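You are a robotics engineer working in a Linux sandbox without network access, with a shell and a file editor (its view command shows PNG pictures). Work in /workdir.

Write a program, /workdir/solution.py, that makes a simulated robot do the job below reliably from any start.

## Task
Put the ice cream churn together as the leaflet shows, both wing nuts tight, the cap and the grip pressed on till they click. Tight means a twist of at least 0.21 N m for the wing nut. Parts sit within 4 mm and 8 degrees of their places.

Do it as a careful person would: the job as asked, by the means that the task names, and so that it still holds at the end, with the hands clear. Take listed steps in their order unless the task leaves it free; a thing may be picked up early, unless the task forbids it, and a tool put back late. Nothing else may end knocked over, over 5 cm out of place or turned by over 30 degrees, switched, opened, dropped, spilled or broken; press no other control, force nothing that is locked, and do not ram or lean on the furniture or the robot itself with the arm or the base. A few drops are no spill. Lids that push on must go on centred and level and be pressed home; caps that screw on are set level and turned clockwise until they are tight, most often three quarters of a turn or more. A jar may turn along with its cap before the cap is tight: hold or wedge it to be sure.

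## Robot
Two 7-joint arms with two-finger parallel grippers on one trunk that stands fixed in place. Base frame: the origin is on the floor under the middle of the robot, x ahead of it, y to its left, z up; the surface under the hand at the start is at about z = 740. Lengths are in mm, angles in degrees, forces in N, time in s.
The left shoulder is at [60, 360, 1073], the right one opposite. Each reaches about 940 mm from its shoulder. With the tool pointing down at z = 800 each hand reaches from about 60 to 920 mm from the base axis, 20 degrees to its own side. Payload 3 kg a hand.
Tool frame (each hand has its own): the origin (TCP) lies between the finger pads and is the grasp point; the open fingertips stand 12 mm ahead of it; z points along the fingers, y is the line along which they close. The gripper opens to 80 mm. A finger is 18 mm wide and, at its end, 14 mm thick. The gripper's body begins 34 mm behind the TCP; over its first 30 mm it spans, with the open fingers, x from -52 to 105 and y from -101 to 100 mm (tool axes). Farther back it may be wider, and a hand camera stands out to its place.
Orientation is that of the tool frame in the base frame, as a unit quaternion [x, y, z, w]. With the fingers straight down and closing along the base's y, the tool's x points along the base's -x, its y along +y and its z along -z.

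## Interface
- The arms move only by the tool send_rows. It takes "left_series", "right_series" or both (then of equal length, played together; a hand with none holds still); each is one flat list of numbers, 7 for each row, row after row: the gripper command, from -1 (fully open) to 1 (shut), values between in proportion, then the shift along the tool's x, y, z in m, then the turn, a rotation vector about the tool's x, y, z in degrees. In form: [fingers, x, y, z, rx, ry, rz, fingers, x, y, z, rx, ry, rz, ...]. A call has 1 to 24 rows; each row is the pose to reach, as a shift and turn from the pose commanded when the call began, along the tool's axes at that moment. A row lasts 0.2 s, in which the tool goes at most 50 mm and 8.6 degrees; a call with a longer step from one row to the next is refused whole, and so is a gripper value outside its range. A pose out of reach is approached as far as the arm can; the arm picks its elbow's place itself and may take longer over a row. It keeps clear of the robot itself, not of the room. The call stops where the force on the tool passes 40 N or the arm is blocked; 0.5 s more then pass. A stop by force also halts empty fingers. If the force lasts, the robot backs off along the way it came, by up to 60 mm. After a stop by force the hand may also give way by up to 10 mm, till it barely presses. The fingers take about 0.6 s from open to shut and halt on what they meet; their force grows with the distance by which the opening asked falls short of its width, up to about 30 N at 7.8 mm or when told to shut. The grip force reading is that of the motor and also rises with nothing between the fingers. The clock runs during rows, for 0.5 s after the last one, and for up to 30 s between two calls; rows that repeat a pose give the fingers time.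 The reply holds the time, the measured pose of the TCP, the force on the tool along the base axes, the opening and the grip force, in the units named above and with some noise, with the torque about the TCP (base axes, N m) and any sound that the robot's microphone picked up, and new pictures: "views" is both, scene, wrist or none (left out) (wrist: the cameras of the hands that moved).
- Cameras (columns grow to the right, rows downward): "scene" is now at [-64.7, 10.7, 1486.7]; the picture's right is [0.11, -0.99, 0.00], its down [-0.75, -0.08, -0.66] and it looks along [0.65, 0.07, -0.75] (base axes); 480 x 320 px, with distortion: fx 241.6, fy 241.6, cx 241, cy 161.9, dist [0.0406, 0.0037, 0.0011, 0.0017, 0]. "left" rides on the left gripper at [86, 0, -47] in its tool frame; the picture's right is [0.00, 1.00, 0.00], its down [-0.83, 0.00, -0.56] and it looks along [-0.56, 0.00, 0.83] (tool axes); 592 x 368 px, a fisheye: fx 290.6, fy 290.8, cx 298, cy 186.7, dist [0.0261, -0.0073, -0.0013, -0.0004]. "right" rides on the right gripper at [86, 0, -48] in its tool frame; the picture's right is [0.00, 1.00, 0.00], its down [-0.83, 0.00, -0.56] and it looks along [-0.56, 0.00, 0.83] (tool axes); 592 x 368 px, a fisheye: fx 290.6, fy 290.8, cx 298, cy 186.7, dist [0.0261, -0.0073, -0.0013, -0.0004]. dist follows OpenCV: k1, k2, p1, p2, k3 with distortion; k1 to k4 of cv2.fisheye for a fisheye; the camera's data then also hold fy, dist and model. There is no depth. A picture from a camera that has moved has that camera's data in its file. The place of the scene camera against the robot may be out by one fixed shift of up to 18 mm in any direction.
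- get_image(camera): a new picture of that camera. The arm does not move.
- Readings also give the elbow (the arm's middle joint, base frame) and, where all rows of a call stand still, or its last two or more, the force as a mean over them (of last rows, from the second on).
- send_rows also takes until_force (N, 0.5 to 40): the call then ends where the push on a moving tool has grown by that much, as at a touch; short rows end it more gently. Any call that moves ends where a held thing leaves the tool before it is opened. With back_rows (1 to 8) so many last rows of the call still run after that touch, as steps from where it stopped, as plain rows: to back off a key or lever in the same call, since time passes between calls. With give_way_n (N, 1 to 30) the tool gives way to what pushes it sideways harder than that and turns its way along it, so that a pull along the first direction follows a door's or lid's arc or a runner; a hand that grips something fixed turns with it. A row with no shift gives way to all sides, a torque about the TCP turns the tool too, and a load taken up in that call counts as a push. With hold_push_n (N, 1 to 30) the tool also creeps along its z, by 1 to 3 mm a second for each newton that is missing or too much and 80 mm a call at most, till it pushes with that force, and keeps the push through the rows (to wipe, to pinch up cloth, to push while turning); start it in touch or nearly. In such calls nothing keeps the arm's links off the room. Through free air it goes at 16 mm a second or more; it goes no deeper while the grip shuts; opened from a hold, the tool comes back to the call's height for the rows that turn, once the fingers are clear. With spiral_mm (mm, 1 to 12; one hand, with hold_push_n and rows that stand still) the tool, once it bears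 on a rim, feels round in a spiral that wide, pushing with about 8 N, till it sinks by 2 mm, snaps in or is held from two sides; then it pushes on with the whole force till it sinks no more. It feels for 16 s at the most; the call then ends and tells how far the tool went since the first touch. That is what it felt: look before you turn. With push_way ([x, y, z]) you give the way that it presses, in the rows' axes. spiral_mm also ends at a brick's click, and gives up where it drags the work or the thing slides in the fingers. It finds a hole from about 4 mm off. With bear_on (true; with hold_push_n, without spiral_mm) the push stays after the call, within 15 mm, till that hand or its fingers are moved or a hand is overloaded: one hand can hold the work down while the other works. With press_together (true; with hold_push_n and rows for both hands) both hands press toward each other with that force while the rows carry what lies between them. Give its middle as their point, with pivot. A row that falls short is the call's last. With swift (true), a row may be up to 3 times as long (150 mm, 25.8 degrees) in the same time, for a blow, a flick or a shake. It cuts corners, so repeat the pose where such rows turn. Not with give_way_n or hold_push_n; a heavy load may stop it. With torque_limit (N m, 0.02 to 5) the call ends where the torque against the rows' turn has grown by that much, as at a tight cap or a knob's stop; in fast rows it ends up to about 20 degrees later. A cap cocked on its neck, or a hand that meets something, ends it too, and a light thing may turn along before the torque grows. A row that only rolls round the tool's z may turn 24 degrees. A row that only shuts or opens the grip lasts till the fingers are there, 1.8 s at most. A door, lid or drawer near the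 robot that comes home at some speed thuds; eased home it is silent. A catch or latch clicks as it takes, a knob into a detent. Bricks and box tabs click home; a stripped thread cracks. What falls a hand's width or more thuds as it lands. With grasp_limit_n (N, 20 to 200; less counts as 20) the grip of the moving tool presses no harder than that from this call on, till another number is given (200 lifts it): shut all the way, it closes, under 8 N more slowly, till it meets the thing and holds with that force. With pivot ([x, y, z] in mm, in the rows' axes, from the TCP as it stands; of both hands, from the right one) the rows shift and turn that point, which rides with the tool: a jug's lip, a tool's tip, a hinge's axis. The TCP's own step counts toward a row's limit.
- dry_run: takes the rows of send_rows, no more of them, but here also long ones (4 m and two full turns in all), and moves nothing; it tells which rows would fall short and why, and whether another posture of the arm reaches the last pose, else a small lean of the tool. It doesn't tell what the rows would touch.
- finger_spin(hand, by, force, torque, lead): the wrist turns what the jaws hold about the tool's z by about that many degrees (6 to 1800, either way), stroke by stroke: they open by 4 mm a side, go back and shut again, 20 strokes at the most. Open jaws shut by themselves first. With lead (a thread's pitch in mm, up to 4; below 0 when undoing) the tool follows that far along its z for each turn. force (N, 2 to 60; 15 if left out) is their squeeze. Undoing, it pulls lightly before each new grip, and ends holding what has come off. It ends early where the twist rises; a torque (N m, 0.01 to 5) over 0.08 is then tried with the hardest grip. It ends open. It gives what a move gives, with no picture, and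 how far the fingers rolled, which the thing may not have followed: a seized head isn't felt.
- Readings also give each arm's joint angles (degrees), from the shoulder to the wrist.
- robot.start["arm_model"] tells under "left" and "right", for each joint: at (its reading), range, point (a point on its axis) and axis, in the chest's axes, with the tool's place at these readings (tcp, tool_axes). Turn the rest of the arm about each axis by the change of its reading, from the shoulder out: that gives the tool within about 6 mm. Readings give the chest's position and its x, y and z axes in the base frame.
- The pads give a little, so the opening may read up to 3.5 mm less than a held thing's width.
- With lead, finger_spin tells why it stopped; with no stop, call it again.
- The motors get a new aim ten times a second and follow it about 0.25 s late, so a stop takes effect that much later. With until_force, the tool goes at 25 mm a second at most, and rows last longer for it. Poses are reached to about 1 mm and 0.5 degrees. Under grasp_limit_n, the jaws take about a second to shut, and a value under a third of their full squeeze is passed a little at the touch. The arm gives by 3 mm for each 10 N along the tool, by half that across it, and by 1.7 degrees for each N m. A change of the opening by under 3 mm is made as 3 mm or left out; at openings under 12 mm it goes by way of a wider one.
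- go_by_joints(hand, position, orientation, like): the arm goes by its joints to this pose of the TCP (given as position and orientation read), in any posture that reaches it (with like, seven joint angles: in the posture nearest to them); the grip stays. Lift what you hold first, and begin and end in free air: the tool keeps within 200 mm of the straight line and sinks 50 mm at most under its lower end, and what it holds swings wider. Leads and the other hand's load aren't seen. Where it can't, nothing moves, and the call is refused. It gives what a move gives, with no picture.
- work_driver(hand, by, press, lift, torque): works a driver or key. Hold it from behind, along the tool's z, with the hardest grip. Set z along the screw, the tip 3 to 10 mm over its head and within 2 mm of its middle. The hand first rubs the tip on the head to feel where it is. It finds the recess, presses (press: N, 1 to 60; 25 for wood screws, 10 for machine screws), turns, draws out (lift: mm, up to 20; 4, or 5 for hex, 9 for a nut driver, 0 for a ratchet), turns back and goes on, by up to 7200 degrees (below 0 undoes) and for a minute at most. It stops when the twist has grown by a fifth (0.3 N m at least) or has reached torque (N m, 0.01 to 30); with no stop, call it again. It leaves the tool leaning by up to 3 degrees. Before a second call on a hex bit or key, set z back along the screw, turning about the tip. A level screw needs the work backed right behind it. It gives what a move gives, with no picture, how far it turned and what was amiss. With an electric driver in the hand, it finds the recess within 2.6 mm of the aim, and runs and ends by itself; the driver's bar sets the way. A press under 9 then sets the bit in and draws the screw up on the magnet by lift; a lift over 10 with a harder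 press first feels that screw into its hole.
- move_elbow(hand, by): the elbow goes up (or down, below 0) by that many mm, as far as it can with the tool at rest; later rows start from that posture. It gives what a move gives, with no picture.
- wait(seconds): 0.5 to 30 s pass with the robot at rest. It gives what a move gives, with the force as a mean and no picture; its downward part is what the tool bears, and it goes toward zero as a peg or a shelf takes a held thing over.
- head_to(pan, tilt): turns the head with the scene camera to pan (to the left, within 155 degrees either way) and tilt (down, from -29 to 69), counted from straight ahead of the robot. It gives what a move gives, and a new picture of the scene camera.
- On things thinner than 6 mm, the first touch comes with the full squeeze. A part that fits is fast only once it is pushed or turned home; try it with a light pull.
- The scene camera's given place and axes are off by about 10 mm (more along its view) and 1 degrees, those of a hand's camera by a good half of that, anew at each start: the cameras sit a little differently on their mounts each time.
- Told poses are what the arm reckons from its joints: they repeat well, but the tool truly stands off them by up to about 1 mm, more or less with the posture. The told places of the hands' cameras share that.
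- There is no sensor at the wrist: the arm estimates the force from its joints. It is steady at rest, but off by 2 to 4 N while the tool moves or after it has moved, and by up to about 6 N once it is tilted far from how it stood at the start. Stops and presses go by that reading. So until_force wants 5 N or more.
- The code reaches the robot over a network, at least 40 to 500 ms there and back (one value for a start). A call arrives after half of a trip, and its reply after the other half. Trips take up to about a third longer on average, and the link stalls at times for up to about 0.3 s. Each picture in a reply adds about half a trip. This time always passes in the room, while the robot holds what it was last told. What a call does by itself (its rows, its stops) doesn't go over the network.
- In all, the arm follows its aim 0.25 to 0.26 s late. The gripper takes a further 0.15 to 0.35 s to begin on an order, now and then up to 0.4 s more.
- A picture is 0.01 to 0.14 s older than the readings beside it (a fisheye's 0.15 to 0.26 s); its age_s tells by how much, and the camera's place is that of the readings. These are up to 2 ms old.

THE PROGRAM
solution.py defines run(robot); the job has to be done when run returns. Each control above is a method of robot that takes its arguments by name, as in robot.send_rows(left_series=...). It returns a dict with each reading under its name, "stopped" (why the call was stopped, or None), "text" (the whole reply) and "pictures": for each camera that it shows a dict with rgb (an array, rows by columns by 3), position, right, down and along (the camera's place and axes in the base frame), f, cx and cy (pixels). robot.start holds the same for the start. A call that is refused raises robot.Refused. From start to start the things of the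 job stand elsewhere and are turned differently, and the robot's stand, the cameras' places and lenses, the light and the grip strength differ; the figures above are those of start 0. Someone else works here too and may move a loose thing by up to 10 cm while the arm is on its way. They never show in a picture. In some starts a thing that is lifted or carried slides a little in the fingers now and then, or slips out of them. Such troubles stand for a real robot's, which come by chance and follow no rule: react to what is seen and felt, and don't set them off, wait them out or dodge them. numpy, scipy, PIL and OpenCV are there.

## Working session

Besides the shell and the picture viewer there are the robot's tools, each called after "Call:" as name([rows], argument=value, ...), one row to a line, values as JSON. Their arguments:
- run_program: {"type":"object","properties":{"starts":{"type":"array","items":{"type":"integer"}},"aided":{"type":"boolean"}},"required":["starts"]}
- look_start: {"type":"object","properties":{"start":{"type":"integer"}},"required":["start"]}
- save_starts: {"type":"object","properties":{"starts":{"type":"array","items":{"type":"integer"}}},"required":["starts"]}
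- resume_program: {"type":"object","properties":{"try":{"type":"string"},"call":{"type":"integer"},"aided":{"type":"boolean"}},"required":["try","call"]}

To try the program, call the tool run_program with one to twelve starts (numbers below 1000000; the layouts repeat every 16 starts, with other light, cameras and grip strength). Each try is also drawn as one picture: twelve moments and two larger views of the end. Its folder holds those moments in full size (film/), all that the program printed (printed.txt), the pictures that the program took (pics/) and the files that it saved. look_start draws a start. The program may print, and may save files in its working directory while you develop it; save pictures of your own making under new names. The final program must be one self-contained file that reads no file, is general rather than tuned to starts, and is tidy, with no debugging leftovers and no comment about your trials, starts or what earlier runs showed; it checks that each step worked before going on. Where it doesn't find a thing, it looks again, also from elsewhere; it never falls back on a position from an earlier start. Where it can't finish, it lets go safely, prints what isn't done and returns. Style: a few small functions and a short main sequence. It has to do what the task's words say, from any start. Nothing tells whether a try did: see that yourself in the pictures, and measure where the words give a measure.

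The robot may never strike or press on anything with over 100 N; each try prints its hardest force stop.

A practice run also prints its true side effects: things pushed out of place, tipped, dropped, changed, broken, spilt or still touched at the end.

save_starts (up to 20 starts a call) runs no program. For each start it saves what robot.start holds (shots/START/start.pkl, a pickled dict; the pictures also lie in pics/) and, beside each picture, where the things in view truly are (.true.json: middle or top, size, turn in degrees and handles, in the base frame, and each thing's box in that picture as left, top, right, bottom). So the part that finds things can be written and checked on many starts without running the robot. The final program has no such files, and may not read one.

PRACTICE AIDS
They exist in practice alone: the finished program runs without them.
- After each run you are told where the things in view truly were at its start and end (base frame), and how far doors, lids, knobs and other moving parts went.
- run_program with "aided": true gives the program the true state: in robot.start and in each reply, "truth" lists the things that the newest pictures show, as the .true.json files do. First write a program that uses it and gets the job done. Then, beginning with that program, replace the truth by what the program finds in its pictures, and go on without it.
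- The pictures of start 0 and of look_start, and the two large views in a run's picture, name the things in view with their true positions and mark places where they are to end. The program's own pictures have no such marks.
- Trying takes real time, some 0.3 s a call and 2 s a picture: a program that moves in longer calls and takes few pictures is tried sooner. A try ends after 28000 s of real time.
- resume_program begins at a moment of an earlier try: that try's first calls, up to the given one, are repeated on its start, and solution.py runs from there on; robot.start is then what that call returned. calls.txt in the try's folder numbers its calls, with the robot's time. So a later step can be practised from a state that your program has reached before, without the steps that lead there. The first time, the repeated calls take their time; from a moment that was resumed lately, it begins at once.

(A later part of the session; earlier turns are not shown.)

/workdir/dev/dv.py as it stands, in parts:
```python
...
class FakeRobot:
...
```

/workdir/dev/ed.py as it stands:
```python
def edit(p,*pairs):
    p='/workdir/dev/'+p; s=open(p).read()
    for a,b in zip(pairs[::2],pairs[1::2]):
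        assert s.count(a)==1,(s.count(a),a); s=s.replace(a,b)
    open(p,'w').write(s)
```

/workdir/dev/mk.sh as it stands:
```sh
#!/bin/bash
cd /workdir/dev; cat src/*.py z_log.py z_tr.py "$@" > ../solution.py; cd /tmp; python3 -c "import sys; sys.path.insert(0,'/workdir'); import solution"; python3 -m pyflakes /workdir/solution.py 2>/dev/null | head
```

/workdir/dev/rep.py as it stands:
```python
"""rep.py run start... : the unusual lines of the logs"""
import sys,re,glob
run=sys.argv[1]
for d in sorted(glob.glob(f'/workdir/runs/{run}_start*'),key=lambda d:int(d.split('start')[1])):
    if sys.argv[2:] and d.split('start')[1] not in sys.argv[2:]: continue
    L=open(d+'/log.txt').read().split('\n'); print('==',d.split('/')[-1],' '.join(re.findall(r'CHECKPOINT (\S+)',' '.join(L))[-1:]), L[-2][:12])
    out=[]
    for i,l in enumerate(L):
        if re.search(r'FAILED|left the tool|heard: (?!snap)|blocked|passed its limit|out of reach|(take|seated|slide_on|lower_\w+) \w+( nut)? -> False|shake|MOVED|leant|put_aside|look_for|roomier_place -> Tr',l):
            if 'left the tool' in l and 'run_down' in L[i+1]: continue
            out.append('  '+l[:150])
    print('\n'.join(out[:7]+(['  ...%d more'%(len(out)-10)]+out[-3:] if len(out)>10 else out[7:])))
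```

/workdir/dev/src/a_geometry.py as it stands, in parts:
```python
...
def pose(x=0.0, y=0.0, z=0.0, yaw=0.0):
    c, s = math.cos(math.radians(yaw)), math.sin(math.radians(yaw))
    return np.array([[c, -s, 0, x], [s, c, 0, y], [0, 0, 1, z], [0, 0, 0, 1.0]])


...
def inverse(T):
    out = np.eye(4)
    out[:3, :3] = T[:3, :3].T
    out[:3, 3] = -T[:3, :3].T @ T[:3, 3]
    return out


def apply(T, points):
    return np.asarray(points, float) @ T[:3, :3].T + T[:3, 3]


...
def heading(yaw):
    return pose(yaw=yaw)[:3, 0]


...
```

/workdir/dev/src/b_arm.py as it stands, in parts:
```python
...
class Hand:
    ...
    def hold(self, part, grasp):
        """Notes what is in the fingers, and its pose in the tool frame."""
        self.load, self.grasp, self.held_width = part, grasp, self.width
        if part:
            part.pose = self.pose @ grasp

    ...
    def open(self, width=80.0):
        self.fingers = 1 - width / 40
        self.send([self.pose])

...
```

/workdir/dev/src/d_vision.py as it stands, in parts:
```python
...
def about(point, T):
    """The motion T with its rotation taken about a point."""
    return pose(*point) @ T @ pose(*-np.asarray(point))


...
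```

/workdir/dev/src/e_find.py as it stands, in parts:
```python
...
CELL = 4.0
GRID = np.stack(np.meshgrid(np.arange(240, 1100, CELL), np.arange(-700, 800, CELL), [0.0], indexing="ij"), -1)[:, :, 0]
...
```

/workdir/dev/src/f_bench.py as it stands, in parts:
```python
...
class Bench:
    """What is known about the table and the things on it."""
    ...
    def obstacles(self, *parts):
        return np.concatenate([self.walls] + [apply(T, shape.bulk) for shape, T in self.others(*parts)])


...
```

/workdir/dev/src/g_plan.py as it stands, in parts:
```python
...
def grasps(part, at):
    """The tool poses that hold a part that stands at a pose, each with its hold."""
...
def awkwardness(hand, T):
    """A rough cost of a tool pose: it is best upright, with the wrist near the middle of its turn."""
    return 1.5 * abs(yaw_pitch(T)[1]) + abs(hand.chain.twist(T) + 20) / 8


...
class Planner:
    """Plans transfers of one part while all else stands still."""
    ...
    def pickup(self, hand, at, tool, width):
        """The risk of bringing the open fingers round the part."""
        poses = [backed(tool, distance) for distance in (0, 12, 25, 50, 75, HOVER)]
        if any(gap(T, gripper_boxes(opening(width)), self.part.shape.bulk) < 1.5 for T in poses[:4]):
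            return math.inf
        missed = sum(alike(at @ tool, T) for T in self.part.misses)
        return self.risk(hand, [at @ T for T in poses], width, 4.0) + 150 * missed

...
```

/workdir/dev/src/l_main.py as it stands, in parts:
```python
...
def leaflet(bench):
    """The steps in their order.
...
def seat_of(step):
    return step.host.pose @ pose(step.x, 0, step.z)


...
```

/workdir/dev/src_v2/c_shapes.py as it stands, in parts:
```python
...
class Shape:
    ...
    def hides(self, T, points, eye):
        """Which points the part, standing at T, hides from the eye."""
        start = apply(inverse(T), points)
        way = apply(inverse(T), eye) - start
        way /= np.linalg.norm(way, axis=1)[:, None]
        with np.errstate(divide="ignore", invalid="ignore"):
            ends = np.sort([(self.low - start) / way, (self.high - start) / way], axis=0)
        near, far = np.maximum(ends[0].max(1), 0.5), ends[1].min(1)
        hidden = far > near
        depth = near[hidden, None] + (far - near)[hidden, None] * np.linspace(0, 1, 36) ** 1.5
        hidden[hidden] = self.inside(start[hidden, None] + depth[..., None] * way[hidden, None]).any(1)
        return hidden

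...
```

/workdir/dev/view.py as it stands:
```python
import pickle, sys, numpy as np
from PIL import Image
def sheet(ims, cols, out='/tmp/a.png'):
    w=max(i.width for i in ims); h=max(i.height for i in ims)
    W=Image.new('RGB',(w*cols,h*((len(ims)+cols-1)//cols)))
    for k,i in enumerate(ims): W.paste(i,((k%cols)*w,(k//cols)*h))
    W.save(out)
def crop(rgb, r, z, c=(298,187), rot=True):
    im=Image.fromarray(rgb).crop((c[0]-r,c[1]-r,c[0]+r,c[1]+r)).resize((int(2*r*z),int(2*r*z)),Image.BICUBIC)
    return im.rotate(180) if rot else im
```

```bash
cd /workdir/dev; python3 - <<'E'
from ed import edit
edit('src/c_shapes.py','''        way /= np.linalg.norm(way, axis=1)[:, None]
''','''        length = np.linalg.norm(way, axis=1)
        way /= length[:, None]
''','''np.maximum(ends[0].max(1), 0.5), ends[1].min(1)''','''np.maximum(ends[0].max(1), 0.5), np.minimum(ends[1].min(1), length)''')
E
cat >> dv.py <<'E'
def surveyed(layout):
    f = [f for f in sorted(glob.glob('/workdir/runs/*/cp_survey.pkl')) if int(f.split('start')[1].split('/')[0].split('_')[0]) % 16 == layout][-1]
    c = pickle.load(open(f, 'rb')); b = Bench(FakeRobot(0))
    for p, (T, fit_) in zip(b.parts, c['parts']): p.pose = T
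    b.top, b.walls = c['top'], c['walls']
    return b
E
cat > t_x.py <<'E'
from dv import *
for s in range(16):
    b=surveyed(s); foot=b.walls[b.walls[:,2]<741]; line=f'{s}: tub {b.tub.pose[:2,3].round()}'
    for p in b.parts[1:]:
        m=apply(p.pose,p.shape.middle)[:2]; w=np.linalg.norm(foot[:,:2]-m,axis=1).min(); r=min(np.linalg.norm(m-h.chain.shoulder[:2]) for h in b.hands); t=np.linalg.norm(m-b.tub.pose[:2,3])
        if (w<170 or r>740 or t<160) and p not in (b.can,b.dasher): line+=f' | {p.name[-5:]} {m[0]:.0f},{m[1]:.0f} w{w:.0f} r{r:.0f} t{t:.0f}'
    print(line)
E
python3 t_x.py
```

```text
0: tub [582. 139.] | g nut 778,140 w54 r751 t196 | grip 756,-3 w76 r782 t224
1: tub [627. 101.] | g nut 766,-138 w123 r740 t277 | g nut 715,-74 w124 r715 t196 | grip 871,-274 w125 r816 t448
2: tub [521.  21.] | crank 774,-142 w74 r747 t301 | g nut 730,-208 w133 r687 t311 | cap 763,-29 w89 r778 t248
3: tub [714. 211.] | g nut 869,74 w115 r858 t207 | bush 807,386 w242 r748 t198 | cap 877,-295 w233 r820 t532
4: tub [560.  19.] | grip 850,-75 w75 r840 t304
5: tub [561.  68.] | crank 763,-172 w109 r728 t314 | g nut 545,-86 w323 r558 t155 | g nut 705,87 w155 r701 t145 | bush 789,-28 w76 r801 t247 | cap 828,-254 w72 r775 t418
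6: tub [624. -80.] | g nut 697,-267 w130 r644 t201 | grip 732,-394 w162 r673 t333 | cap 502,2 w322 r569 t147
7: tub [562. 123.] | g nut 773,-238 w108 r723 t418 | grip 532,-18 w280 r583 t144 | cap 762,-72 w50 r759 t279
8: tub [620.  96.] | lid 792,432 w92 r736 t378 | g nut 663,-119 w155 r650 t219 | cap 851,-247 w121 r799 t414
9: tub [650. 119.] | g nut 839,0 w76 r858 t223 | g nut 747,-39 w173 r759 t185 | bush 849,134 w52 r821 t200
10: tub [620. 111.] | grip 810,-159 w71 r776 t330 | bush 801,168 w51 r766 t189 | cap 749,144 w103 r722 t132
11: tub [501. 122.] | crank 671,-112 w165 r659 t290 | g nut 680,105 w144 r671 t181 | bush 511,-12 w317 r570 t134 | cap 695,-41 w137 r711 t254
12: tub [671.  54.] | yoke 818,-257 w116 r765 t344 | g nut 711,-107 w114 r698 t165
13: tub [ 456. -153.] | crank 738,-331 w156 r679 t333 | g nut 753,19 w51 r773 t343
14: tub [441. 111.] | g nut 764,141 w58 r737 t324 | cap 686,-136 w147 r665 t347
15: tub [620. 193.] | crank 716,-146 w95 r690 t353 | g nut 680,25 w143 r705 t179 | grip 685,-47 w125 r699 t249 | bush 726,324 w159 r667 t168
```

```bash
cd /workdir/dev; cat > t_mc.py <<'E'
from dv import *
def takeable(b,p):
    P=Planner.__new__(Planner); P.hands,P.part,P.points,P.risks=b.hands,p,b.obstacles(p),{}
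    at=p.pose; opts=sorted(itertools.product(grasps(p,at),b.hands),key=lambda o:awkwardness(o[1],o[0][0]))
    return any(P.pickup(h,at,inverse(at)@T,hold.width)<math.inf for (T,hold),h in opts)
for s in map(int,sys.argv[1:]):
    b=surveyed(s); rng=np.random.default_rng(s); steps=leaflet(b); stood=[st.part.pose for st in steps]; line=f'{s}:'; tot=0
    for i,st in enumerate(steps):
        p=st.part; bad=n=bad2=0
        for k in range(60):
            if n==12: break
            p.pose=stood[i]; m=apply(p.pose,p.shape.middle)
            T=pose(*rng.uniform(60,100)*heading(rng.uniform(0,360)))@about(m,pose(yaw=rng.uniform(-45,45)))@p.pose
            pts=apply(T,p.shape.bulk)[::3]
            if cdist(pts[:,:2],b.obstacles(p)[b.obstacles(p)[:,2]<870][:,:2]).min()<20 or not b.top[tuple(((apply(T,p.shape.middle)[:2]-GRID[0,0,:2])/CELL).astype(int))]: continue
            n+=1; p.pose=T
            if not takeable(b,p):
                bad+=1; now=[x.part.pose for x in steps[:i]]
                for x in steps[:i]: x.part.pose=None
                bad2+=not takeable(b,p)
                for x,X in zip(steps,now): x.part.pose=X
        if bad: line+=f' | {p.name[-5:]} {stood[i][0,3]:.0f},{stood[i][1,3]:.0f} {bad}({bad2})/{n}'
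        tot+=bad/max(n,1)
        p.pose=seat_of(st)
    print(line,'total %.2f'%tot,flush=True)
E
cat par.sh; time ./par.sh t_mc.py 0 1 2 3 4 5 6 7 8 9 10 11 12 13 14 15
```

```text
#!/bin/bash
# par.sh script a b c ... : splits the arguments over two processes
s=$1; shift; n=$(( ($# + 1) / 2 ))
export OMP_NUM_THREADS=1 OPENBLAS_NUM_THREADS=1
python3 $s "${@:1:$n}" > /tmp/o1 2>&1 &
python3 $s "${@:$((n+1))}" > /tmp/o2 2>&1; wait; cat /tmp/o1 /tmp/o2
0: | g nut 787,143 2(2)/12 total 0.17
1: | grip 853,-266 1(1)/12 total 0.08
2: | cap 763,-29 2(0)/12 total 0.17
3: | g nut 877,68 7(7)/12 | cap 877,-295 4(4)/12 total 0.92
4: | can 922,307 2(2)/12 | grip 844,-94 2(1)/12 total 0.33
5: | asher 869,334 2(2)/12 total 0.17
6: total 0.00
7: total 0.00
8: | yoke 494,-102 2(2)/12 | cap 851,-247 1(1)/12 total 0.25
9: | g nut 830,1 3(2)/12 | g nut 742,-47 1(1)/12 | bush 849,134 5(4)/12 total 0.75
10: | bush 801,168 1(0)/12 | cap 749,144 1(1)/12 total 0.17
11: total 0.00
12: | yoke 818,-257 2(2)/12 | g nut 717,-99 1(1)/12 total 0.25
13: total 0.00
14: total 0.00
15: total 0.00
real	3m22.899s
user	5m46.898s
sys	0m0.182s
```

```bash
cd /workdir/dev; ./mk.sh
```

```text
(no output)
```

Call:
run_program(starts=[51,53,54,55,56,57,58,59,60,61,62,63])

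```text
start 51: the program ran to its end; ended at 1136 s after 513 calls; force stops 0; side effects: none; picture: runs/040_start51/film.png
truly, at the start (base frame, mm): churn tub middle [715.0, 212.0, 822.0], turned -85.0 degrees; cream can middle [914.0, 255.0, 792.0], turned 168.0 degrees; churn dasher middle [795.0, 524.0, 824.0], turned -131.0 degrees; can lid middle [597.0, 453.0, 752.0], turned -2.0 degrees; churn yoke middle [571.0, -283.0, 746.0], turned -103.0 degrees; bearing bush middle [807.0, 385.0, 750.0], turned 95.0 degrees; churn crank middle [602.0, -90.0, 759.0], turned -58.0 degrees; wing nut middle [871.0, 73.0, 746.0], turned -127.0 degrees; wing nut middle [591.0, 96.0, 746.0], turned 73.0 degrees; shaft cap middle [877.0, -294.0, 748.0], turned 47.0 degrees; crank grip middle [705.0, -204.0, 752.0], turned 143.0 degrees
truly, at the end (base frame, mm): churn tub middle [506.0, 149.0, 822.0], turned -84.0 degrees; cream can middle [505.0, 149.0, 806.0], turned 54.0 degrees; churn dasher middle [505.0, 149.0, 842.0], turned -173.0 degrees; can lid middle [505.0, 149.0, 865.0], turned -24.0 degrees; churn yoke middle [506.0, 149.0, 886.0], turned -83.0 degrees; bearing bush middle [807.0, 385.0, 750.0], turned 95.0 degrees; churn crank middle [602.0, -90.0, 759.0], turned -58.0 degrees; wing nut middle [517.0, 55.0, 902.0], turned 15.0 degrees; wing nut middle [591.0, 96.0, 746.0], turned 73.0 degrees; shaft cap middle [877.0, -294.0, 748.0], turned 47.0 degrees; crank grip middle [705.0, -204.0, 752.0], turned 143.0 degrees
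Stopped: the wing nut is out of reach. Not done: wing nut, bush, crank, cap, grip

start 53: the program ran to its end; ended at 1392 s after 670 calls; force stops 0; side effects: none; picture: runs/040_start53/film.png
truly, at the start (base frame, mm): churn tub middle [560.0, 68.0, 822.0], turned -88.0 degrees; cream can middle [748.0, 197.0, 792.0], turned -3.0 degrees; churn dasher middle [867.0, 331.0, 824.0], turned -150.0 degrees; can lid middle [490.0, 276.0, 752.0], turned 122.0 degrees; churn yoke middle [788.0, -437.0, 746.0], turned -12.0 degrees; bearing bush middle [787.0, -29.0, 750.0], turned 160.0 degrees; churn crank middle [761.0, -174.0, 759.0], turned 87.0 degrees; wing nut middle [704.0, 86.0, 746.0], turned 6.0 degrees; wing nut middle [544.0, -86.0, 746.0], turned 0.0 degrees; shaft cap middle [825.0, -256.0, 748.0], turned 11.0 degrees; crank grip middle [720.0, -274.0, 752.0], turned 37.0 degrees
truly, at the end (base frame, mm): churn tub middle [560.0, 70.0, 822.0], turned -104.0 degrees; cream can middle [561.0, 71.0, 806.0], turned -43.0 degrees; can lid middle [561.0, 71.0, 865.0], turned 75.0 degrees; churn yoke middle [560.0, 71.0, 886.0], turned 76.0 degrees; bearing bush middle [561.0, 71.0, 890.0], turned -128.0 degrees; churn crank middle [554.0, 44.0, 918.0], turned -104.0 degrees; wing nut middle [537.0, -22.0, 902.0], turned -3.0 degrees; wing nut middle [583.0, 162.0, 902.0], turned -70.0 degrees; shaft cap middle [561.0, 71.0, 927.0], turned 31.0 degrees; crank grip middle [547.0, 15.0, 927.0], turned -14.0 degrees

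start 54: the program ran to its end; ended at 1504 s after 677 calls; force stops 0; side effects: none; picture: runs/040_start54/film.png
truly, at the start (base frame, mm): churn tub middle [624.0, -81.0, 822.0], turned -90.0 degrees; cream can middle [609.0, 250.0, 792.0], turned -107.0 degrees; churn dasher middle [840.0, 272.0, 824.0], turned -176.0 degrees; can lid middle [574.0, 378.0, 752.0], turned 38.0 degrees; churn yoke middle [426.0, -297.0, 746.0], turned -131.0 degrees; bearing bush middle [531.0, 140.0, 750.0], turned -84.0 degrees; churn crank middle [621.0, -242.0, 759.0], turned -152.0 degrees; wing nut middle [432.0, 98.0, 746.0], turned 45.0 degrees; wing nut middle [698.0, -266.0, 746.0], turned 63.0 degrees; shaft cap middle [503.0, 3.0, 748.0], turned 18.0 degrees; crank grip middle [733.0, -395.0, 752.0], turned 5.0 degrees; leaflet middle [918.0, -59.0, 873.0], turned -90.0 degrees
truly, at the end (base frame, mm): churn tub middle [619.0, -80.0, 822.0], turned -91.0 degrees; cream can middle [620.0, -79.0, 806.0], turned -111.0 degrees; can lid middle [620.0, -79.0, 865.0], turned -13.0 degrees; churn yoke middle [619.0, -80.0, 886.0], turned -90.0 degrees; bearing bush middle [619.0, -79.0, 890.0], turned -146.0 degrees; churn crank middle [620.0, -107.0, 918.0], turned -90.0 degrees; wing nut middle [620.0, 15.0, 902.0], turned -143.0 degrees; wing nut middle [618.0, -175.0, 902.0], turned 2.0 degrees; shaft cap middle [620.0, -79.0, 927.0], turned 13.0 degrees; crank grip middle [620.0, -137.0, 926.0], turned 122.0 degrees

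start 55: the program ran to its end; ended at 1661 s after 708 calls; force stops 0; side effects: none; picture: runs/040_start55/film.png
truly, at the start (base frame, mm): churn tub middle [560.0, 122.0, 822.0], turned -177.0 degrees; cream can middle [700.0, 349.0, 792.0], turned 118.0 degrees; churn dasher middle [705.0, 480.0, 824.0], turned 21.0 degrees; can lid middle [355.0, 263.0, 752.0], turned -59.0 degrees; churn yoke middle [612.0, -139.0, 746.0], turned 173.0 degrees; bearing bush middle [444.0, 504.0, 750.0], turned -44.0 degrees; churn crank middle [369.0, 109.0, 759.0], turned -45.0 degrees; wing nut middle [771.0, -240.0, 746.0], turned 78.0 degrees; wing nut middle [657.0, -246.0, 746.0], turned -44.0 degrees; shaft cap middle [760.0, -72.0, 748.0], turned -19.0 degrees; crank grip middle [531.0, -19.0, 752.0], turned 3.0 degrees
truly, at the end (base frame, mm): churn tub middle [559.0, 117.0, 822.0], turned -178.0 degrees; cream can middle [560.0, 117.0, 806.0], turned 129.0 degrees; can lid middle [561.0, 116.0, 865.0], turned -85.0 degrees; churn yoke middle [560.0, 116.0, 886.0], turned -178.0 degrees; bearing bush middle [561.0, 116.0, 890.0], turned -121.0 degrees; churn crank middle [533.0, 115.0, 918.0], turned -177.0 degrees; wing nut middle [654.0, 121.0, 902.0], turned 1.0 degrees; wing nut middle [464.0, 114.0, 902.0], turned -172.0 degrees; shaft cap middle [562.0, 116.0, 927.0], turned 45.0 degrees; crank grip middle [503.0, 113.0, 927.0], turned -75.0 degrees

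start 56: the program ran to its end; ended at 1432 s after 719 calls; force stops 0; side effects: none; picture: runs/040_start56/film.png
truly, at the start (base frame, mm): churn tub middle [620.0, 97.0, 822.0], turned -21.0 degrees; cream can middle [583.0, 334.0, 792.0], turned 68.0 degrees; churn dasher middle [361.0, 236.0, 824.0], turned -21.0 degrees; can lid middle [789.0, 432.0, 752.0], turned -140.0 degrees; churn yoke middle [495.0, -103.0, 746.0], turned -164.0 degrees; bearing bush middle [385.0, 332.0, 750.0], turned -90.0 degrees; churn crank middle [554.0, -232.0, 759.0], turned 72.0 degrees; wing nut middle [445.0, 205.0, 746.0], turned 139.0 degrees; wing nut middle [664.0, -118.0, 746.0], turned -98.0 degrees; shaft cap middle [854.0, -246.0, 748.0], turned -28.0 degrees; crank grip middle [654.0, -180.0, 752.0], turned 36.0 degrees; leaflet middle [890.0, 114.0, 873.0], turned -85.0 degrees; rock salt packet middle [950.0, -370.0, 825.0], turned -99.0 degrees
truly, at the end (base frame, mm): churn tub middle [622.0, 93.0, 822.0], turned -28.0 degrees; cream can middle [622.0, 93.0, 806.0], turned 45.0 degrees; can lid middle [622.0, 93.0, 865.0], turned -169.0 degrees; churn yoke middle [621.0, 93.0, 886.0], turned 152.0 degrees; bearing bush middle [621.0, 93.0, 890.0], turned -120.0 degrees; churn crank middle [646.0, 80.0, 918.0], turned -28.0 degrees; wing nut middle [706.0, 49.0, 902.0], turned -170.0 degrees; wing nut middle [538.0, 138.0, 902.0], turned 40.0 degrees; shaft cap middle [621.0, 93.0, 927.0], turned 32.0 degrees; crank grip middle [673.0, 65.0, 927.0], turned 40.0 degrees

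start 57: the program ran to its end; ended at 914 s after 353 calls; force stops 0; side effects: none; picture: runs/040_start57/film.png
truly, at the start (base frame, mm): churn tub middle [650.0, 118.0, 822.0], turned 174.0 degrees; cream can middle [802.0, 343.0, 792.0], turned 148.0 degrees; churn dasher middle [749.0, 546.0, 824.0], turned 98.0 degrees; can lid middle [493.0, 422.0, 752.0], turned 53.0 degrees; churn yoke middle [457.0, -1.0, 746.0], turned 109.0 degrees; bearing bush middle [849.0, 134.0, 750.0], turned -8.0 degrees; churn crank middle [699.0, -128.0, 759.0], turned -20.0 degrees; wing nut middle [747.0, -40.0, 746.0], turned 147.0 degrees; wing nut middle [840.0, 0.0, 746.0], turned 84.0 degrees; shaft cap middle [776.0, -223.0, 748.0], turned -24.0 degrees; crank grip middle [604.0, -215.0, 752.0], turned -100.0 degrees
truly, at the end (base frame, mm): churn tub middle [548.0, 128.0, 822.0], turned 170.0 degrees; cream can middle [547.0, 128.0, 806.0], turned 109.0 degrees; churn dasher middle [547.0, 128.0, 842.0], turned 80.0 degrees; can lid middle [547.0, 128.0, 865.0], turned 11.0 degrees; churn yoke middle [548.0, 128.0, 886.0], turned 170.0 degrees; bearing bush middle [769.0, 356.0, 750.0], turned -112.0 degrees; churn crank middle [699.0, -128.0, 759.0], turned -20.0 degrees; wing nut middle [747.0, -40.0, 746.0], turned 147.0 degrees; wing nut middle [860.0, 113.0, 746.0], turned 122.0 degrees; shaft cap middle [776.0, -223.0, 748.0], turned -24.0 degrees; crank grip middle [604.0, -215.0, 752.0], turned -100.0 degrees
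Stopped: the wing nut is out of reach. Not done: wing nut, wing nut, bush, crank, cap, grip

start 58: the program ran to its end; ended at 1245 s after 653 calls; force stops 0; side effects: none; picture: runs/040_start58/film.png
truly, at the start (base frame, mm): churn tub middle [619.0, 112.0, 822.0], turned -81.0 degrees; cream can middle [779.0, 7.0, 792.0], turned 100.0 degrees; churn dasher middle [770.0, 345.0, 824.0], turned 71.0 degrees; can lid middle [457.0, 265.0, 752.0], turned 85.0 degrees; churn yoke middle [456.0, -109.0, 746.0], turned 95.0 degrees; bearing bush middle [800.0, 169.0, 750.0], turned 42.0 degrees; churn crank middle [463.0, 69.0, 759.0], turned -7.0 degrees; wing nut middle [671.0, -199.0, 746.0], turned 69.0 degrees; wing nut middle [558.0, -84.0, 746.0], turned -94.0 degrees; shaft cap middle [747.0, 145.0, 748.0], turned 47.0 degrees; crank grip middle [810.0, -158.0, 752.0], turned 119.0 degrees
truly, at the end (base frame, mm): churn tub middle [625.0, 107.0, 822.0], turned -69.0 degrees; cream can middle [625.0, 108.0, 806.0], turned 60.0 degrees; can lid middle [625.0, 108.0, 865.0], turned 78.0 degrees; churn yoke middle [625.0, 108.0, 886.0], turned 111.0 degrees; bearing bush middle [624.0, 108.0, 890.0], turned 59.0 degrees; churn crank middle [636.0, 83.0, 919.0], turned -67.0 degrees; wing nut middle [658.0, 18.0, 902.0], turned -57.0 degrees; wing nut middle [592.0, 196.0, 902.0], turned 96.0 degrees; shaft cap middle [625.0, 109.0, 927.0], turned 69.0 degrees; crank grip middle [648.0, 55.0, 927.0], turned 11.0 degrees

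start 59: the program ran to its end; ended at 1353 s after 630 calls; force stops 0; side effects: none; picture: runs/040_start59/film.png
truly, at the start (base frame, mm): churn tub middle [500.0, 122.0, 822.0], turned -4.0 degrees; cream can middle [585.0, 359.0, 792.0], turned -135.0 degrees; churn dasher middle [426.0, 281.0, 824.0], turned 160.0 degrees; can lid middle [419.0, 423.0, 752.0], turned -153.0 degrees; churn yoke middle [454.0, -241.0, 746.0], turned -142.0 degrees; bearing bush middle [513.0, -13.0, 750.0], turned -162.0 degrees; churn crank middle [672.0, -113.0, 759.0], turned 71.0 degrees; wing nut middle [604.0, -287.0, 746.0], turned 78.0 degrees; wing nut middle [680.0, 106.0, 746.0], turned 53.0 degrees; shaft cap middle [695.0, -41.0, 748.0], turned 49.0 degrees; crank grip middle [595.0, -97.0, 752.0], turned 167.0 degrees; leaflet middle [921.0, 79.0, 873.0], turned -87.0 degrees
truly, at the end (base frame, mm): churn tub middle [497.0, 146.0, 822.0], turned -38.0 degrees; cream can middle [497.0, 147.0, 806.0], turned 152.0 degrees; can lid middle [497.0, 147.0, 865.0], turned 108.0 degrees; churn yoke middle [497.0, 145.0, 886.0], turned -38.0 degrees; bearing bush middle [496.0, 146.0, 890.0], turned -168.0 degrees; churn crank middle [519.0, 130.0, 918.0], turned -38.0 degrees; wing nut middle [422.0, 204.0, 902.0], turned -58.0 degrees; wing nut middle [572.0, 87.0, 902.0], turned 170.0 degrees; shaft cap middle [496.0, 147.0, 927.0], turned 69.0 degrees; crank grip middle [542.0, 111.0, 927.0], turned 53.0 degrees

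start 60: the program ran to its end; ended at 1455 s after 672 calls; force stops 0; side effects: none; picture: runs/040_start60/film.png
truly, at the start (base frame, mm): churn tub middle [671.0, 53.0, 822.0], turned -92.0 degrees; cream can middle [718.0, 271.0, 792.0], turned -116.0 degrees; churn dasher middle [714.0, 408.0, 824.0], turned 169.0 degrees; can lid middle [472.0, 338.0, 752.0], turned 79.0 degrees; churn yoke middle [817.0, -258.0, 746.0], turned -147.0 degrees; bearing bush middle [573.0, 245.0, 750.0], turned 95.0 degrees; churn crank middle [451.0, -120.0, 759.0], turned -13.0 degrees; wing nut middle [421.0, -49.0, 746.0], turned 9.0 degrees; wing nut middle [711.0, -107.0, 746.0], turned -39.0 degrees; shaft cap middle [594.0, -322.0, 748.0], turned -60.0 degrees; crank grip middle [545.0, -129.0, 752.0], turned 8.0 degrees; leaflet middle [917.0, 75.0, 873.0], turned -90.0 degrees
truly, at the end (base frame, mm): churn tub middle [676.0, 46.0, 822.0], turned -103.0 degrees; cream can middle [677.0, 46.0, 806.0], turned -133.0 degrees; can lid middle [678.0, 46.0, 865.0], turned 65.0 degrees; churn yoke middle [676.0, 46.0, 886.0], turned -104.0 degrees; bearing bush middle [677.0, 46.0, 890.0], turned 26.0 degrees; churn crank middle [671.0, 19.0, 918.0], turned -103.0 degrees; wing nut middle [655.0, -47.0, 902.0], turned 172.0 degrees; wing nut middle [698.0, 138.0, 902.0], turned 21.0 degrees; shaft cap middle [677.0, 47.0, 927.0], turned -13.0 degrees; crank grip middle [664.0, -10.0, 927.0], turned 47.0 degrees

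start 61: the program ran to its end; ended at 1257 s after 641 calls; force stops 0; side effects: none; picture: runs/040_start61/film.png
truly, at the start (base frame, mm): churn tub middle [456.0, -152.0, 822.0], turned -99.0 degrees; cream can middle [630.0, -49.0, 792.0], turned -176.0 degrees; churn dasher middle [700.0, 299.0, 824.0], turned -126.0 degrees; can lid middle [456.0, 299.0, 752.0], turned 108.0 degrees; churn yoke middle [482.0, -420.0, 746.0], turned 176.0 degrees; bearing bush middle [431.0, 108.0, 750.0], turned 36.0 degrees; churn crank middle [737.0, -330.0, 759.0], turned 100.0 degrees; wing nut middle [753.0, 19.0, 746.0], turned -146.0 degrees; wing nut middle [556.0, -347.0, 746.0], turned -97.0 degrees; shaft cap middle [617.0, -247.0, 748.0], turned -72.0 degrees; crank grip middle [703.0, -461.0, 752.0], turned 161.0 degrees
truly, at the end (base frame, mm): churn tub middle [455.0, -154.0, 822.0], turned -99.0 degrees; cream can middle [456.0, -153.0, 806.0], turned 147.0 degrees; can lid middle [456.0, -152.0, 865.0], turned 69.0 degrees; churn yoke middle [456.0, -154.0, 886.0], turned -98.0 degrees; bearing bush middle [456.0, -153.0, 890.0], turned 29.0 degrees; churn crank middle [452.0, -181.0, 918.0], turned -98.0 degrees; wing nut middle [441.0, -248.0, 902.0], turned 5.0 degrees; wing nut middle [469.0, -60.0, 902.0], turned 115.0 degrees; shaft cap middle [456.0, -153.0, 927.0], turned -48.0 degrees; crank grip middle [448.0, -211.0, 927.0], turned 139.0 degrees

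start 62: the program ran to its end; ended at 1357 s after 681 calls; force stops 0; side effects: none; picture: runs/040_start62/film.png
truly, at the start (base frame, mm): churn tub middle [441.0, 109.0, 822.0], turned -167.0 degrees; cream can middle [645.0, 164.0, 792.0], turned -133.0 degrees; churn dasher middle [677.0, 379.0, 824.0], turned 95.0 degrees; can lid middle [552.0, 323.0, 752.0], turned 11.0 degrees; churn yoke middle [620.0, -377.0, 746.0], turned -4.0 degrees; bearing bush middle [655.0, 273.0, 750.0], turned -118.0 degrees; churn crank middle [621.0, -230.0, 759.0], turned -40.0 degrees; wing nut middle [597.0, -80.0, 746.0], turned -166.0 degrees; wing nut middle [764.0, 144.0, 746.0], turned -139.0 degrees; shaft cap middle [690.0, -134.0, 748.0], turned 171.0 degrees; crank grip middle [520.0, -207.0, 752.0], turned 158.0 degrees
truly, at the end (base frame, mm): churn tub middle [439.0, 112.0, 822.0], turned -165.0 degrees; cream can middle [440.0, 113.0, 806.0], turned -93.0 degrees; can lid middle [440.0, 113.0, 865.0], turned -30.0 degrees; churn yoke middle [438.0, 113.0, 886.0], turned 14.0 degrees; bearing bush middle [439.0, 113.0, 890.0], turned -164.0 degrees; churn crank middle [412.0, 106.0, 919.0], turned -166.0 degrees; wing nut middle [347.0, 88.0, 902.0], turned -36.0 degrees; wing nut middle [531.0, 136.0, 902.0], turned -154.0 degrees; shaft cap middle [440.0, 112.0, 927.0], turned -144.0 degrees; crank grip middle [383.0, 98.0, 927.0], turned 73.0 degrees

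start 63: the program ran to its end; ended at 1336 s after 637 calls; force stops 0; side effects: none; picture: runs/040_start63/film.png
truly, at the start (base frame, mm): churn tub middle [621.0, 194.0, 822.0], turned -4.0 degrees; cream can middle [842.0, 360.0, 792.0], turned 92.0 degrees; churn dasher middle [877.0, 497.0, 824.0], turned 132.0 degrees; can lid middle [547.0, 382.0, 752.0], turned -169.0 degrees; churn yoke middle [436.0, 5.0, 746.0], turned -83.0 degrees; bearing bush middle [727.0, 322.0, 750.0], turned 165.0 degrees; churn crank middle [717.0, -146.0, 759.0], turned 130.0 degrees; wing nut middle [678.0, -254.0, 746.0], turned 133.0 degrees; wing nut middle [681.0, 25.0, 746.0], turned 40.0 degrees; shaft cap middle [586.0, 11.0, 748.0], turned 149.0 degrees; crank grip middle [682.0, -48.0, 752.0], turned 172.0 degrees
truly, at the end (base frame, mm): churn tub middle [620.0, 187.0, 822.0], turned -7.0 degrees; cream can middle [620.0, 187.0, 806.0], turned 25.0 degrees; can lid middle [619.0, 186.0, 865.0], turned 154.0 degrees; churn yoke middle [620.0, 187.0, 886.0], turned -7.0 degrees; bearing bush middle [619.0, 186.0, 890.0], turned 127.0 degrees; churn crank middle [647.0, 183.0, 918.0], turned -7.0 degrees; wing nut middle [526.0, 199.0, 902.0], turned -75.0 degrees; wing nut middle [715.0, 175.0, 902.0], turned 35.0 degrees; shaft cap middle [618.0, 186.0, 927.0], turned 174.0 degrees; crank grip middle [677.0, 179.0, 927.0], turned -8.0 degrees
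```

```bash
cd /workdir/dev; for s in 51 57; do echo == $s; grep "plan \|roomier\|make_room\|find_again.*False\|in_the_way\|take.*False" ../runs/040_start$s/log.txt | grep -v "plan \(can\|lid\|yoke\|dasher\)" | cut -c1-175 | head -17; done; python3 rep.py 040 53 54 55 56 58 59 60 61 62 63 | grep -v "out of reach, appr" | cut -c1-120
```

```text
== 51
72 #31 v13 roomier_place -> Tr(left yp[-55.   0.] w10 goal<495.2 193.0 740.0 y-84.9 l0.0>) c34
138 #46 v17 roomier_place -> Tr(right yp[63.  0.] w10 goal<504.9 157.3 739.6 y-87.2 l0.0>) c0
172 #59 v21 roomier_place -> Tr(right yp[62.  0.] w10 goal<479.3 143.6 739.7 y-87.6 l0.0>) c0
197 #70 v25 roomier_place -> None
197 #70 v25 make_room -> None <503.7 152.6 739.7 y-87.3 l0.0>
464 #201 v67 plan wing nut <880.2 67.1 746.3 y-128.4 l100.0> (Tr(left yp[ 90. -50.] w33 goal<765.8 190.5 742.7 y0.0 l20.0>) c341 False)
511 #215 v72 find_again wing nut -> False <879.0 68.0 747.6 y-128.9 l100.0>
511 #215 v72 take wing nut -> False w 79.80
511 #215 v72 plan wing nut <879.0 68.0 747.6 y-128.9 l100.0> (Tr(left yp[ 90. -50.] w33 goal<765.8 190.5 742.7 y-0.0 l20.0>) c491 False)
555 #229 v77 find_again wing nut -> False <879.1 67.9 747.8 y-127.2 l100.0>
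555 #229 v77 take wing nut -> False w 79.80
555 #229 v77 plan wing nut <879.1 67.9 747.8 y-127.2 l100.0> (Tr(left yp[ 90. -50.] w33 goal<765.8 190.5 742.7 y0.0 l20.0>) c661 False)
597 #242 v82 find_again wing nut -> False <878.9 68.1 747.6 y-127.2 l100.0>
597 #242 v82 take wing nut -> False w 79.80
597 #242 v82 plan wing nut <878.9 68.1 747.6 y-127.2 l100.0> (Tr(left yp[-90.  30.] w30 goal<643.7 469.1 748.2 y132.8 l100.0>) c468 False)
639 #255 v87 find_again wing nut -> False <879.2 68.3 747.6 y-126.5 l100.0>
639 #255 v87 take wing nut -> False w 79.80
== 57
78 #31 v13 roomier_place -> Tr(right yp[39.  0.] w10 goal<530.1 130.7 740.0 y173.7 l0.0>) c4
134 #43 v17 roomier_place -> None
134 #43 v17 make_room -> None <546.6 127.0 740.8 y170.1 l0.0>
411 #166 v59 plan wing nut <830.7 1.3 747.2 y84.6 l100.0> (Tr(right yp[120. -38.] w33 goal<473.8 -94.8 748.2 y34.6 l100.0>) c446 False)
456 #178 v62 take wing nut -> False w 46.10
456 #178 v62 plan wing nut <828.9 0.8 749.0 y85.2 l100.0> (Tr(right yp[120. -30.] w32 goal<475.9 -93.0 748.2 y15.2 l100.0>) c553 False)
471 #180 v63 find_again wing nut -> False <856.4 -11.6 748.1 y136.0 l100.0>
471 #180 v63 take wing nut -> False w 46.10
471 #180 v63 plan wing nut <856.4 -11.6 748.1 y136.0 l100.0> (Tr(right yp[120. -45.] w29 goal<472.0 -101.6 748.2 y86.0 l100.0>) c592 False)
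494 #189 v66 take wing nut -> False w 41.80
494 #189 v66 plan wing nut <856.4 -11.2 748.6 y136.6 l100.0> (Tr(right yp[120. -45.] w29 goal<472.0 -101.7 748.2 y86.6 l100.0>) c750 False)
503 #191 v67 find_again wing nut -> False <858.7 -6.5 748.1 y169.0 l100.0>
503 #191 v67 take wing nut -> False w 41.80
503 #191 v67 plan wing nut <858.7 -6.5 748.1 y169.0 l100.0> (Tr(right yp[ 30. -45.] w21 goal<474.3 -94.2 748.2 y29.0 l100.0>) c872 False)
518 #196 v69 take wing nut -> False w 34.90
518 #196 v69 plan wing nut <858.9 -6.5 748.1 y169.2 l100.0> (Tr(right yp[ 30. -45.] w21 goal<474.3 -94.2 748.2 y29.2 l100.0>) c1027 False)
527 #198 v70 find_again wing nut -> False <845.6 89.6 747.4 y171.9 l100.0>
== 040_start53 grip7 1378 #664 v1
  102 #37 v16 take can -> False w 16.00
  108 #39 v17 take can -> False w 16.00
  422 #177 v62 take wing nut -> False w 35.50
  437 #179 v63 take wing nut -> False w 38.70
  465 #188 v66 take wing nut -> False w 39.40
  481 #190 v67 take wing nut -> False w 42.20
== 040_start54 grip7 1493 #672 v1
  265 #106 v39    > send_rows in row 20 (left hand): the held thing left the tool  F [ 2.  -0.2 -0.4] z 868.10
  271 #106 v39 sight FAILED the lid slipped out of the fingers
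  271 #106 v39 place FAILED the lid slipped out of the fingers
  290 #113 v42 seated right -> False
  319 #123 v46 look_for -> None <644.5 173.4 740.1 y-0.8 l0.0>
== 040_start55 grip7 1650 #703 v1
  442 #160 v52 slide_on left -> False off -0.91 -2.66 1.9 [-2.3  2.5  5.9]
  1199 #516 v126    > send_rows in row 9 (left hand): the held thing left the tool  F [-0.8 -0.8  0.9] z 782.50
  1202 #516 v126 sight FAILED the bush slipped out of the fingers
  1202 #516 v126 place FAILED the bush slipped out of the fingers
  1214 #521 v129 seated left -> False
  1238 #530 v133 look_for -> None <492.2 454.4 740.5 y-0.6 l0.0>
== 040_start56 grip7 1422 #714 v1
  319 #143 v49    > send_rows in row 3 (left hand): the held thing left the tool  F [-0.1 -1.1 -1. ] z 821.60
  322 #143 v49 sight FAILED the yoke slipped out of the fingers
  322 #143 v49 place FAILED the yoke slipped out of the fingers
  330 #148 v52 seated left -> False
  352 #157 v56 look_for -> None <495.1 -101.9 741.0 y16.8 l0.0>
  1157 #593 v158 take grip -> False w 41.50
  ...6 more
  1228 #622 v169 look_for -> None <659.1 -127.2 752.0 y-59.4 l90.0>
  1245 #627 v170 take grip -> False w 38.40
  1312 #651 v176 take grip -> False w 38.40
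== 040_start58 grip7 1235 #648 v1
  303 #137 v47 take yoke -> False w 56.80
  306 #139 v48 take yoke -> False w 56.80
== 040_start59 grip7 1340 #624 v1

== 040_start60 grip7 1445 #667 v1
  710 #327 v90 take wing nut -> False w 36.50
  729 #329 v91 take wing nut -> False w 44.30
  760 #338 v94 take wing nut -> False w 38.60
  775 #340 v95 take wing nut -> False w 42.70
== 040_start61 grip7 1244 #634 v1
== 040_start62 grip7 1344 #675 v1
  148 #60 v24 take dasher -> False w 21.10
  247 #106 v40    > send_rows in row 3 (left hand): the held thing left the tool  F [-1.   1.3  0.5] z 837.40
  249 #106 v40 sight FAILED the lid slipped out of the fingers
  249 #106 v40 place FAILED the lid slipped out of the fingers
  258 #111 v43 seated left -> False
  279 #120 v47 look_for -> None <552.0 323.9 740.3 y-0.2 l0.0>
  733 #349 v100 take wing nut -> False w 44.60
  ...2 more
  1068 #537 v146 place FAILED the crank slipped out of the fingers
  1077 #542 v149 seated left -> False
  1099 #551 v153 look_for -> None <574.8 -122.3 739.7 y-68.0 l0.0>
== 040_start63 grip7 1323 #631 v1
```

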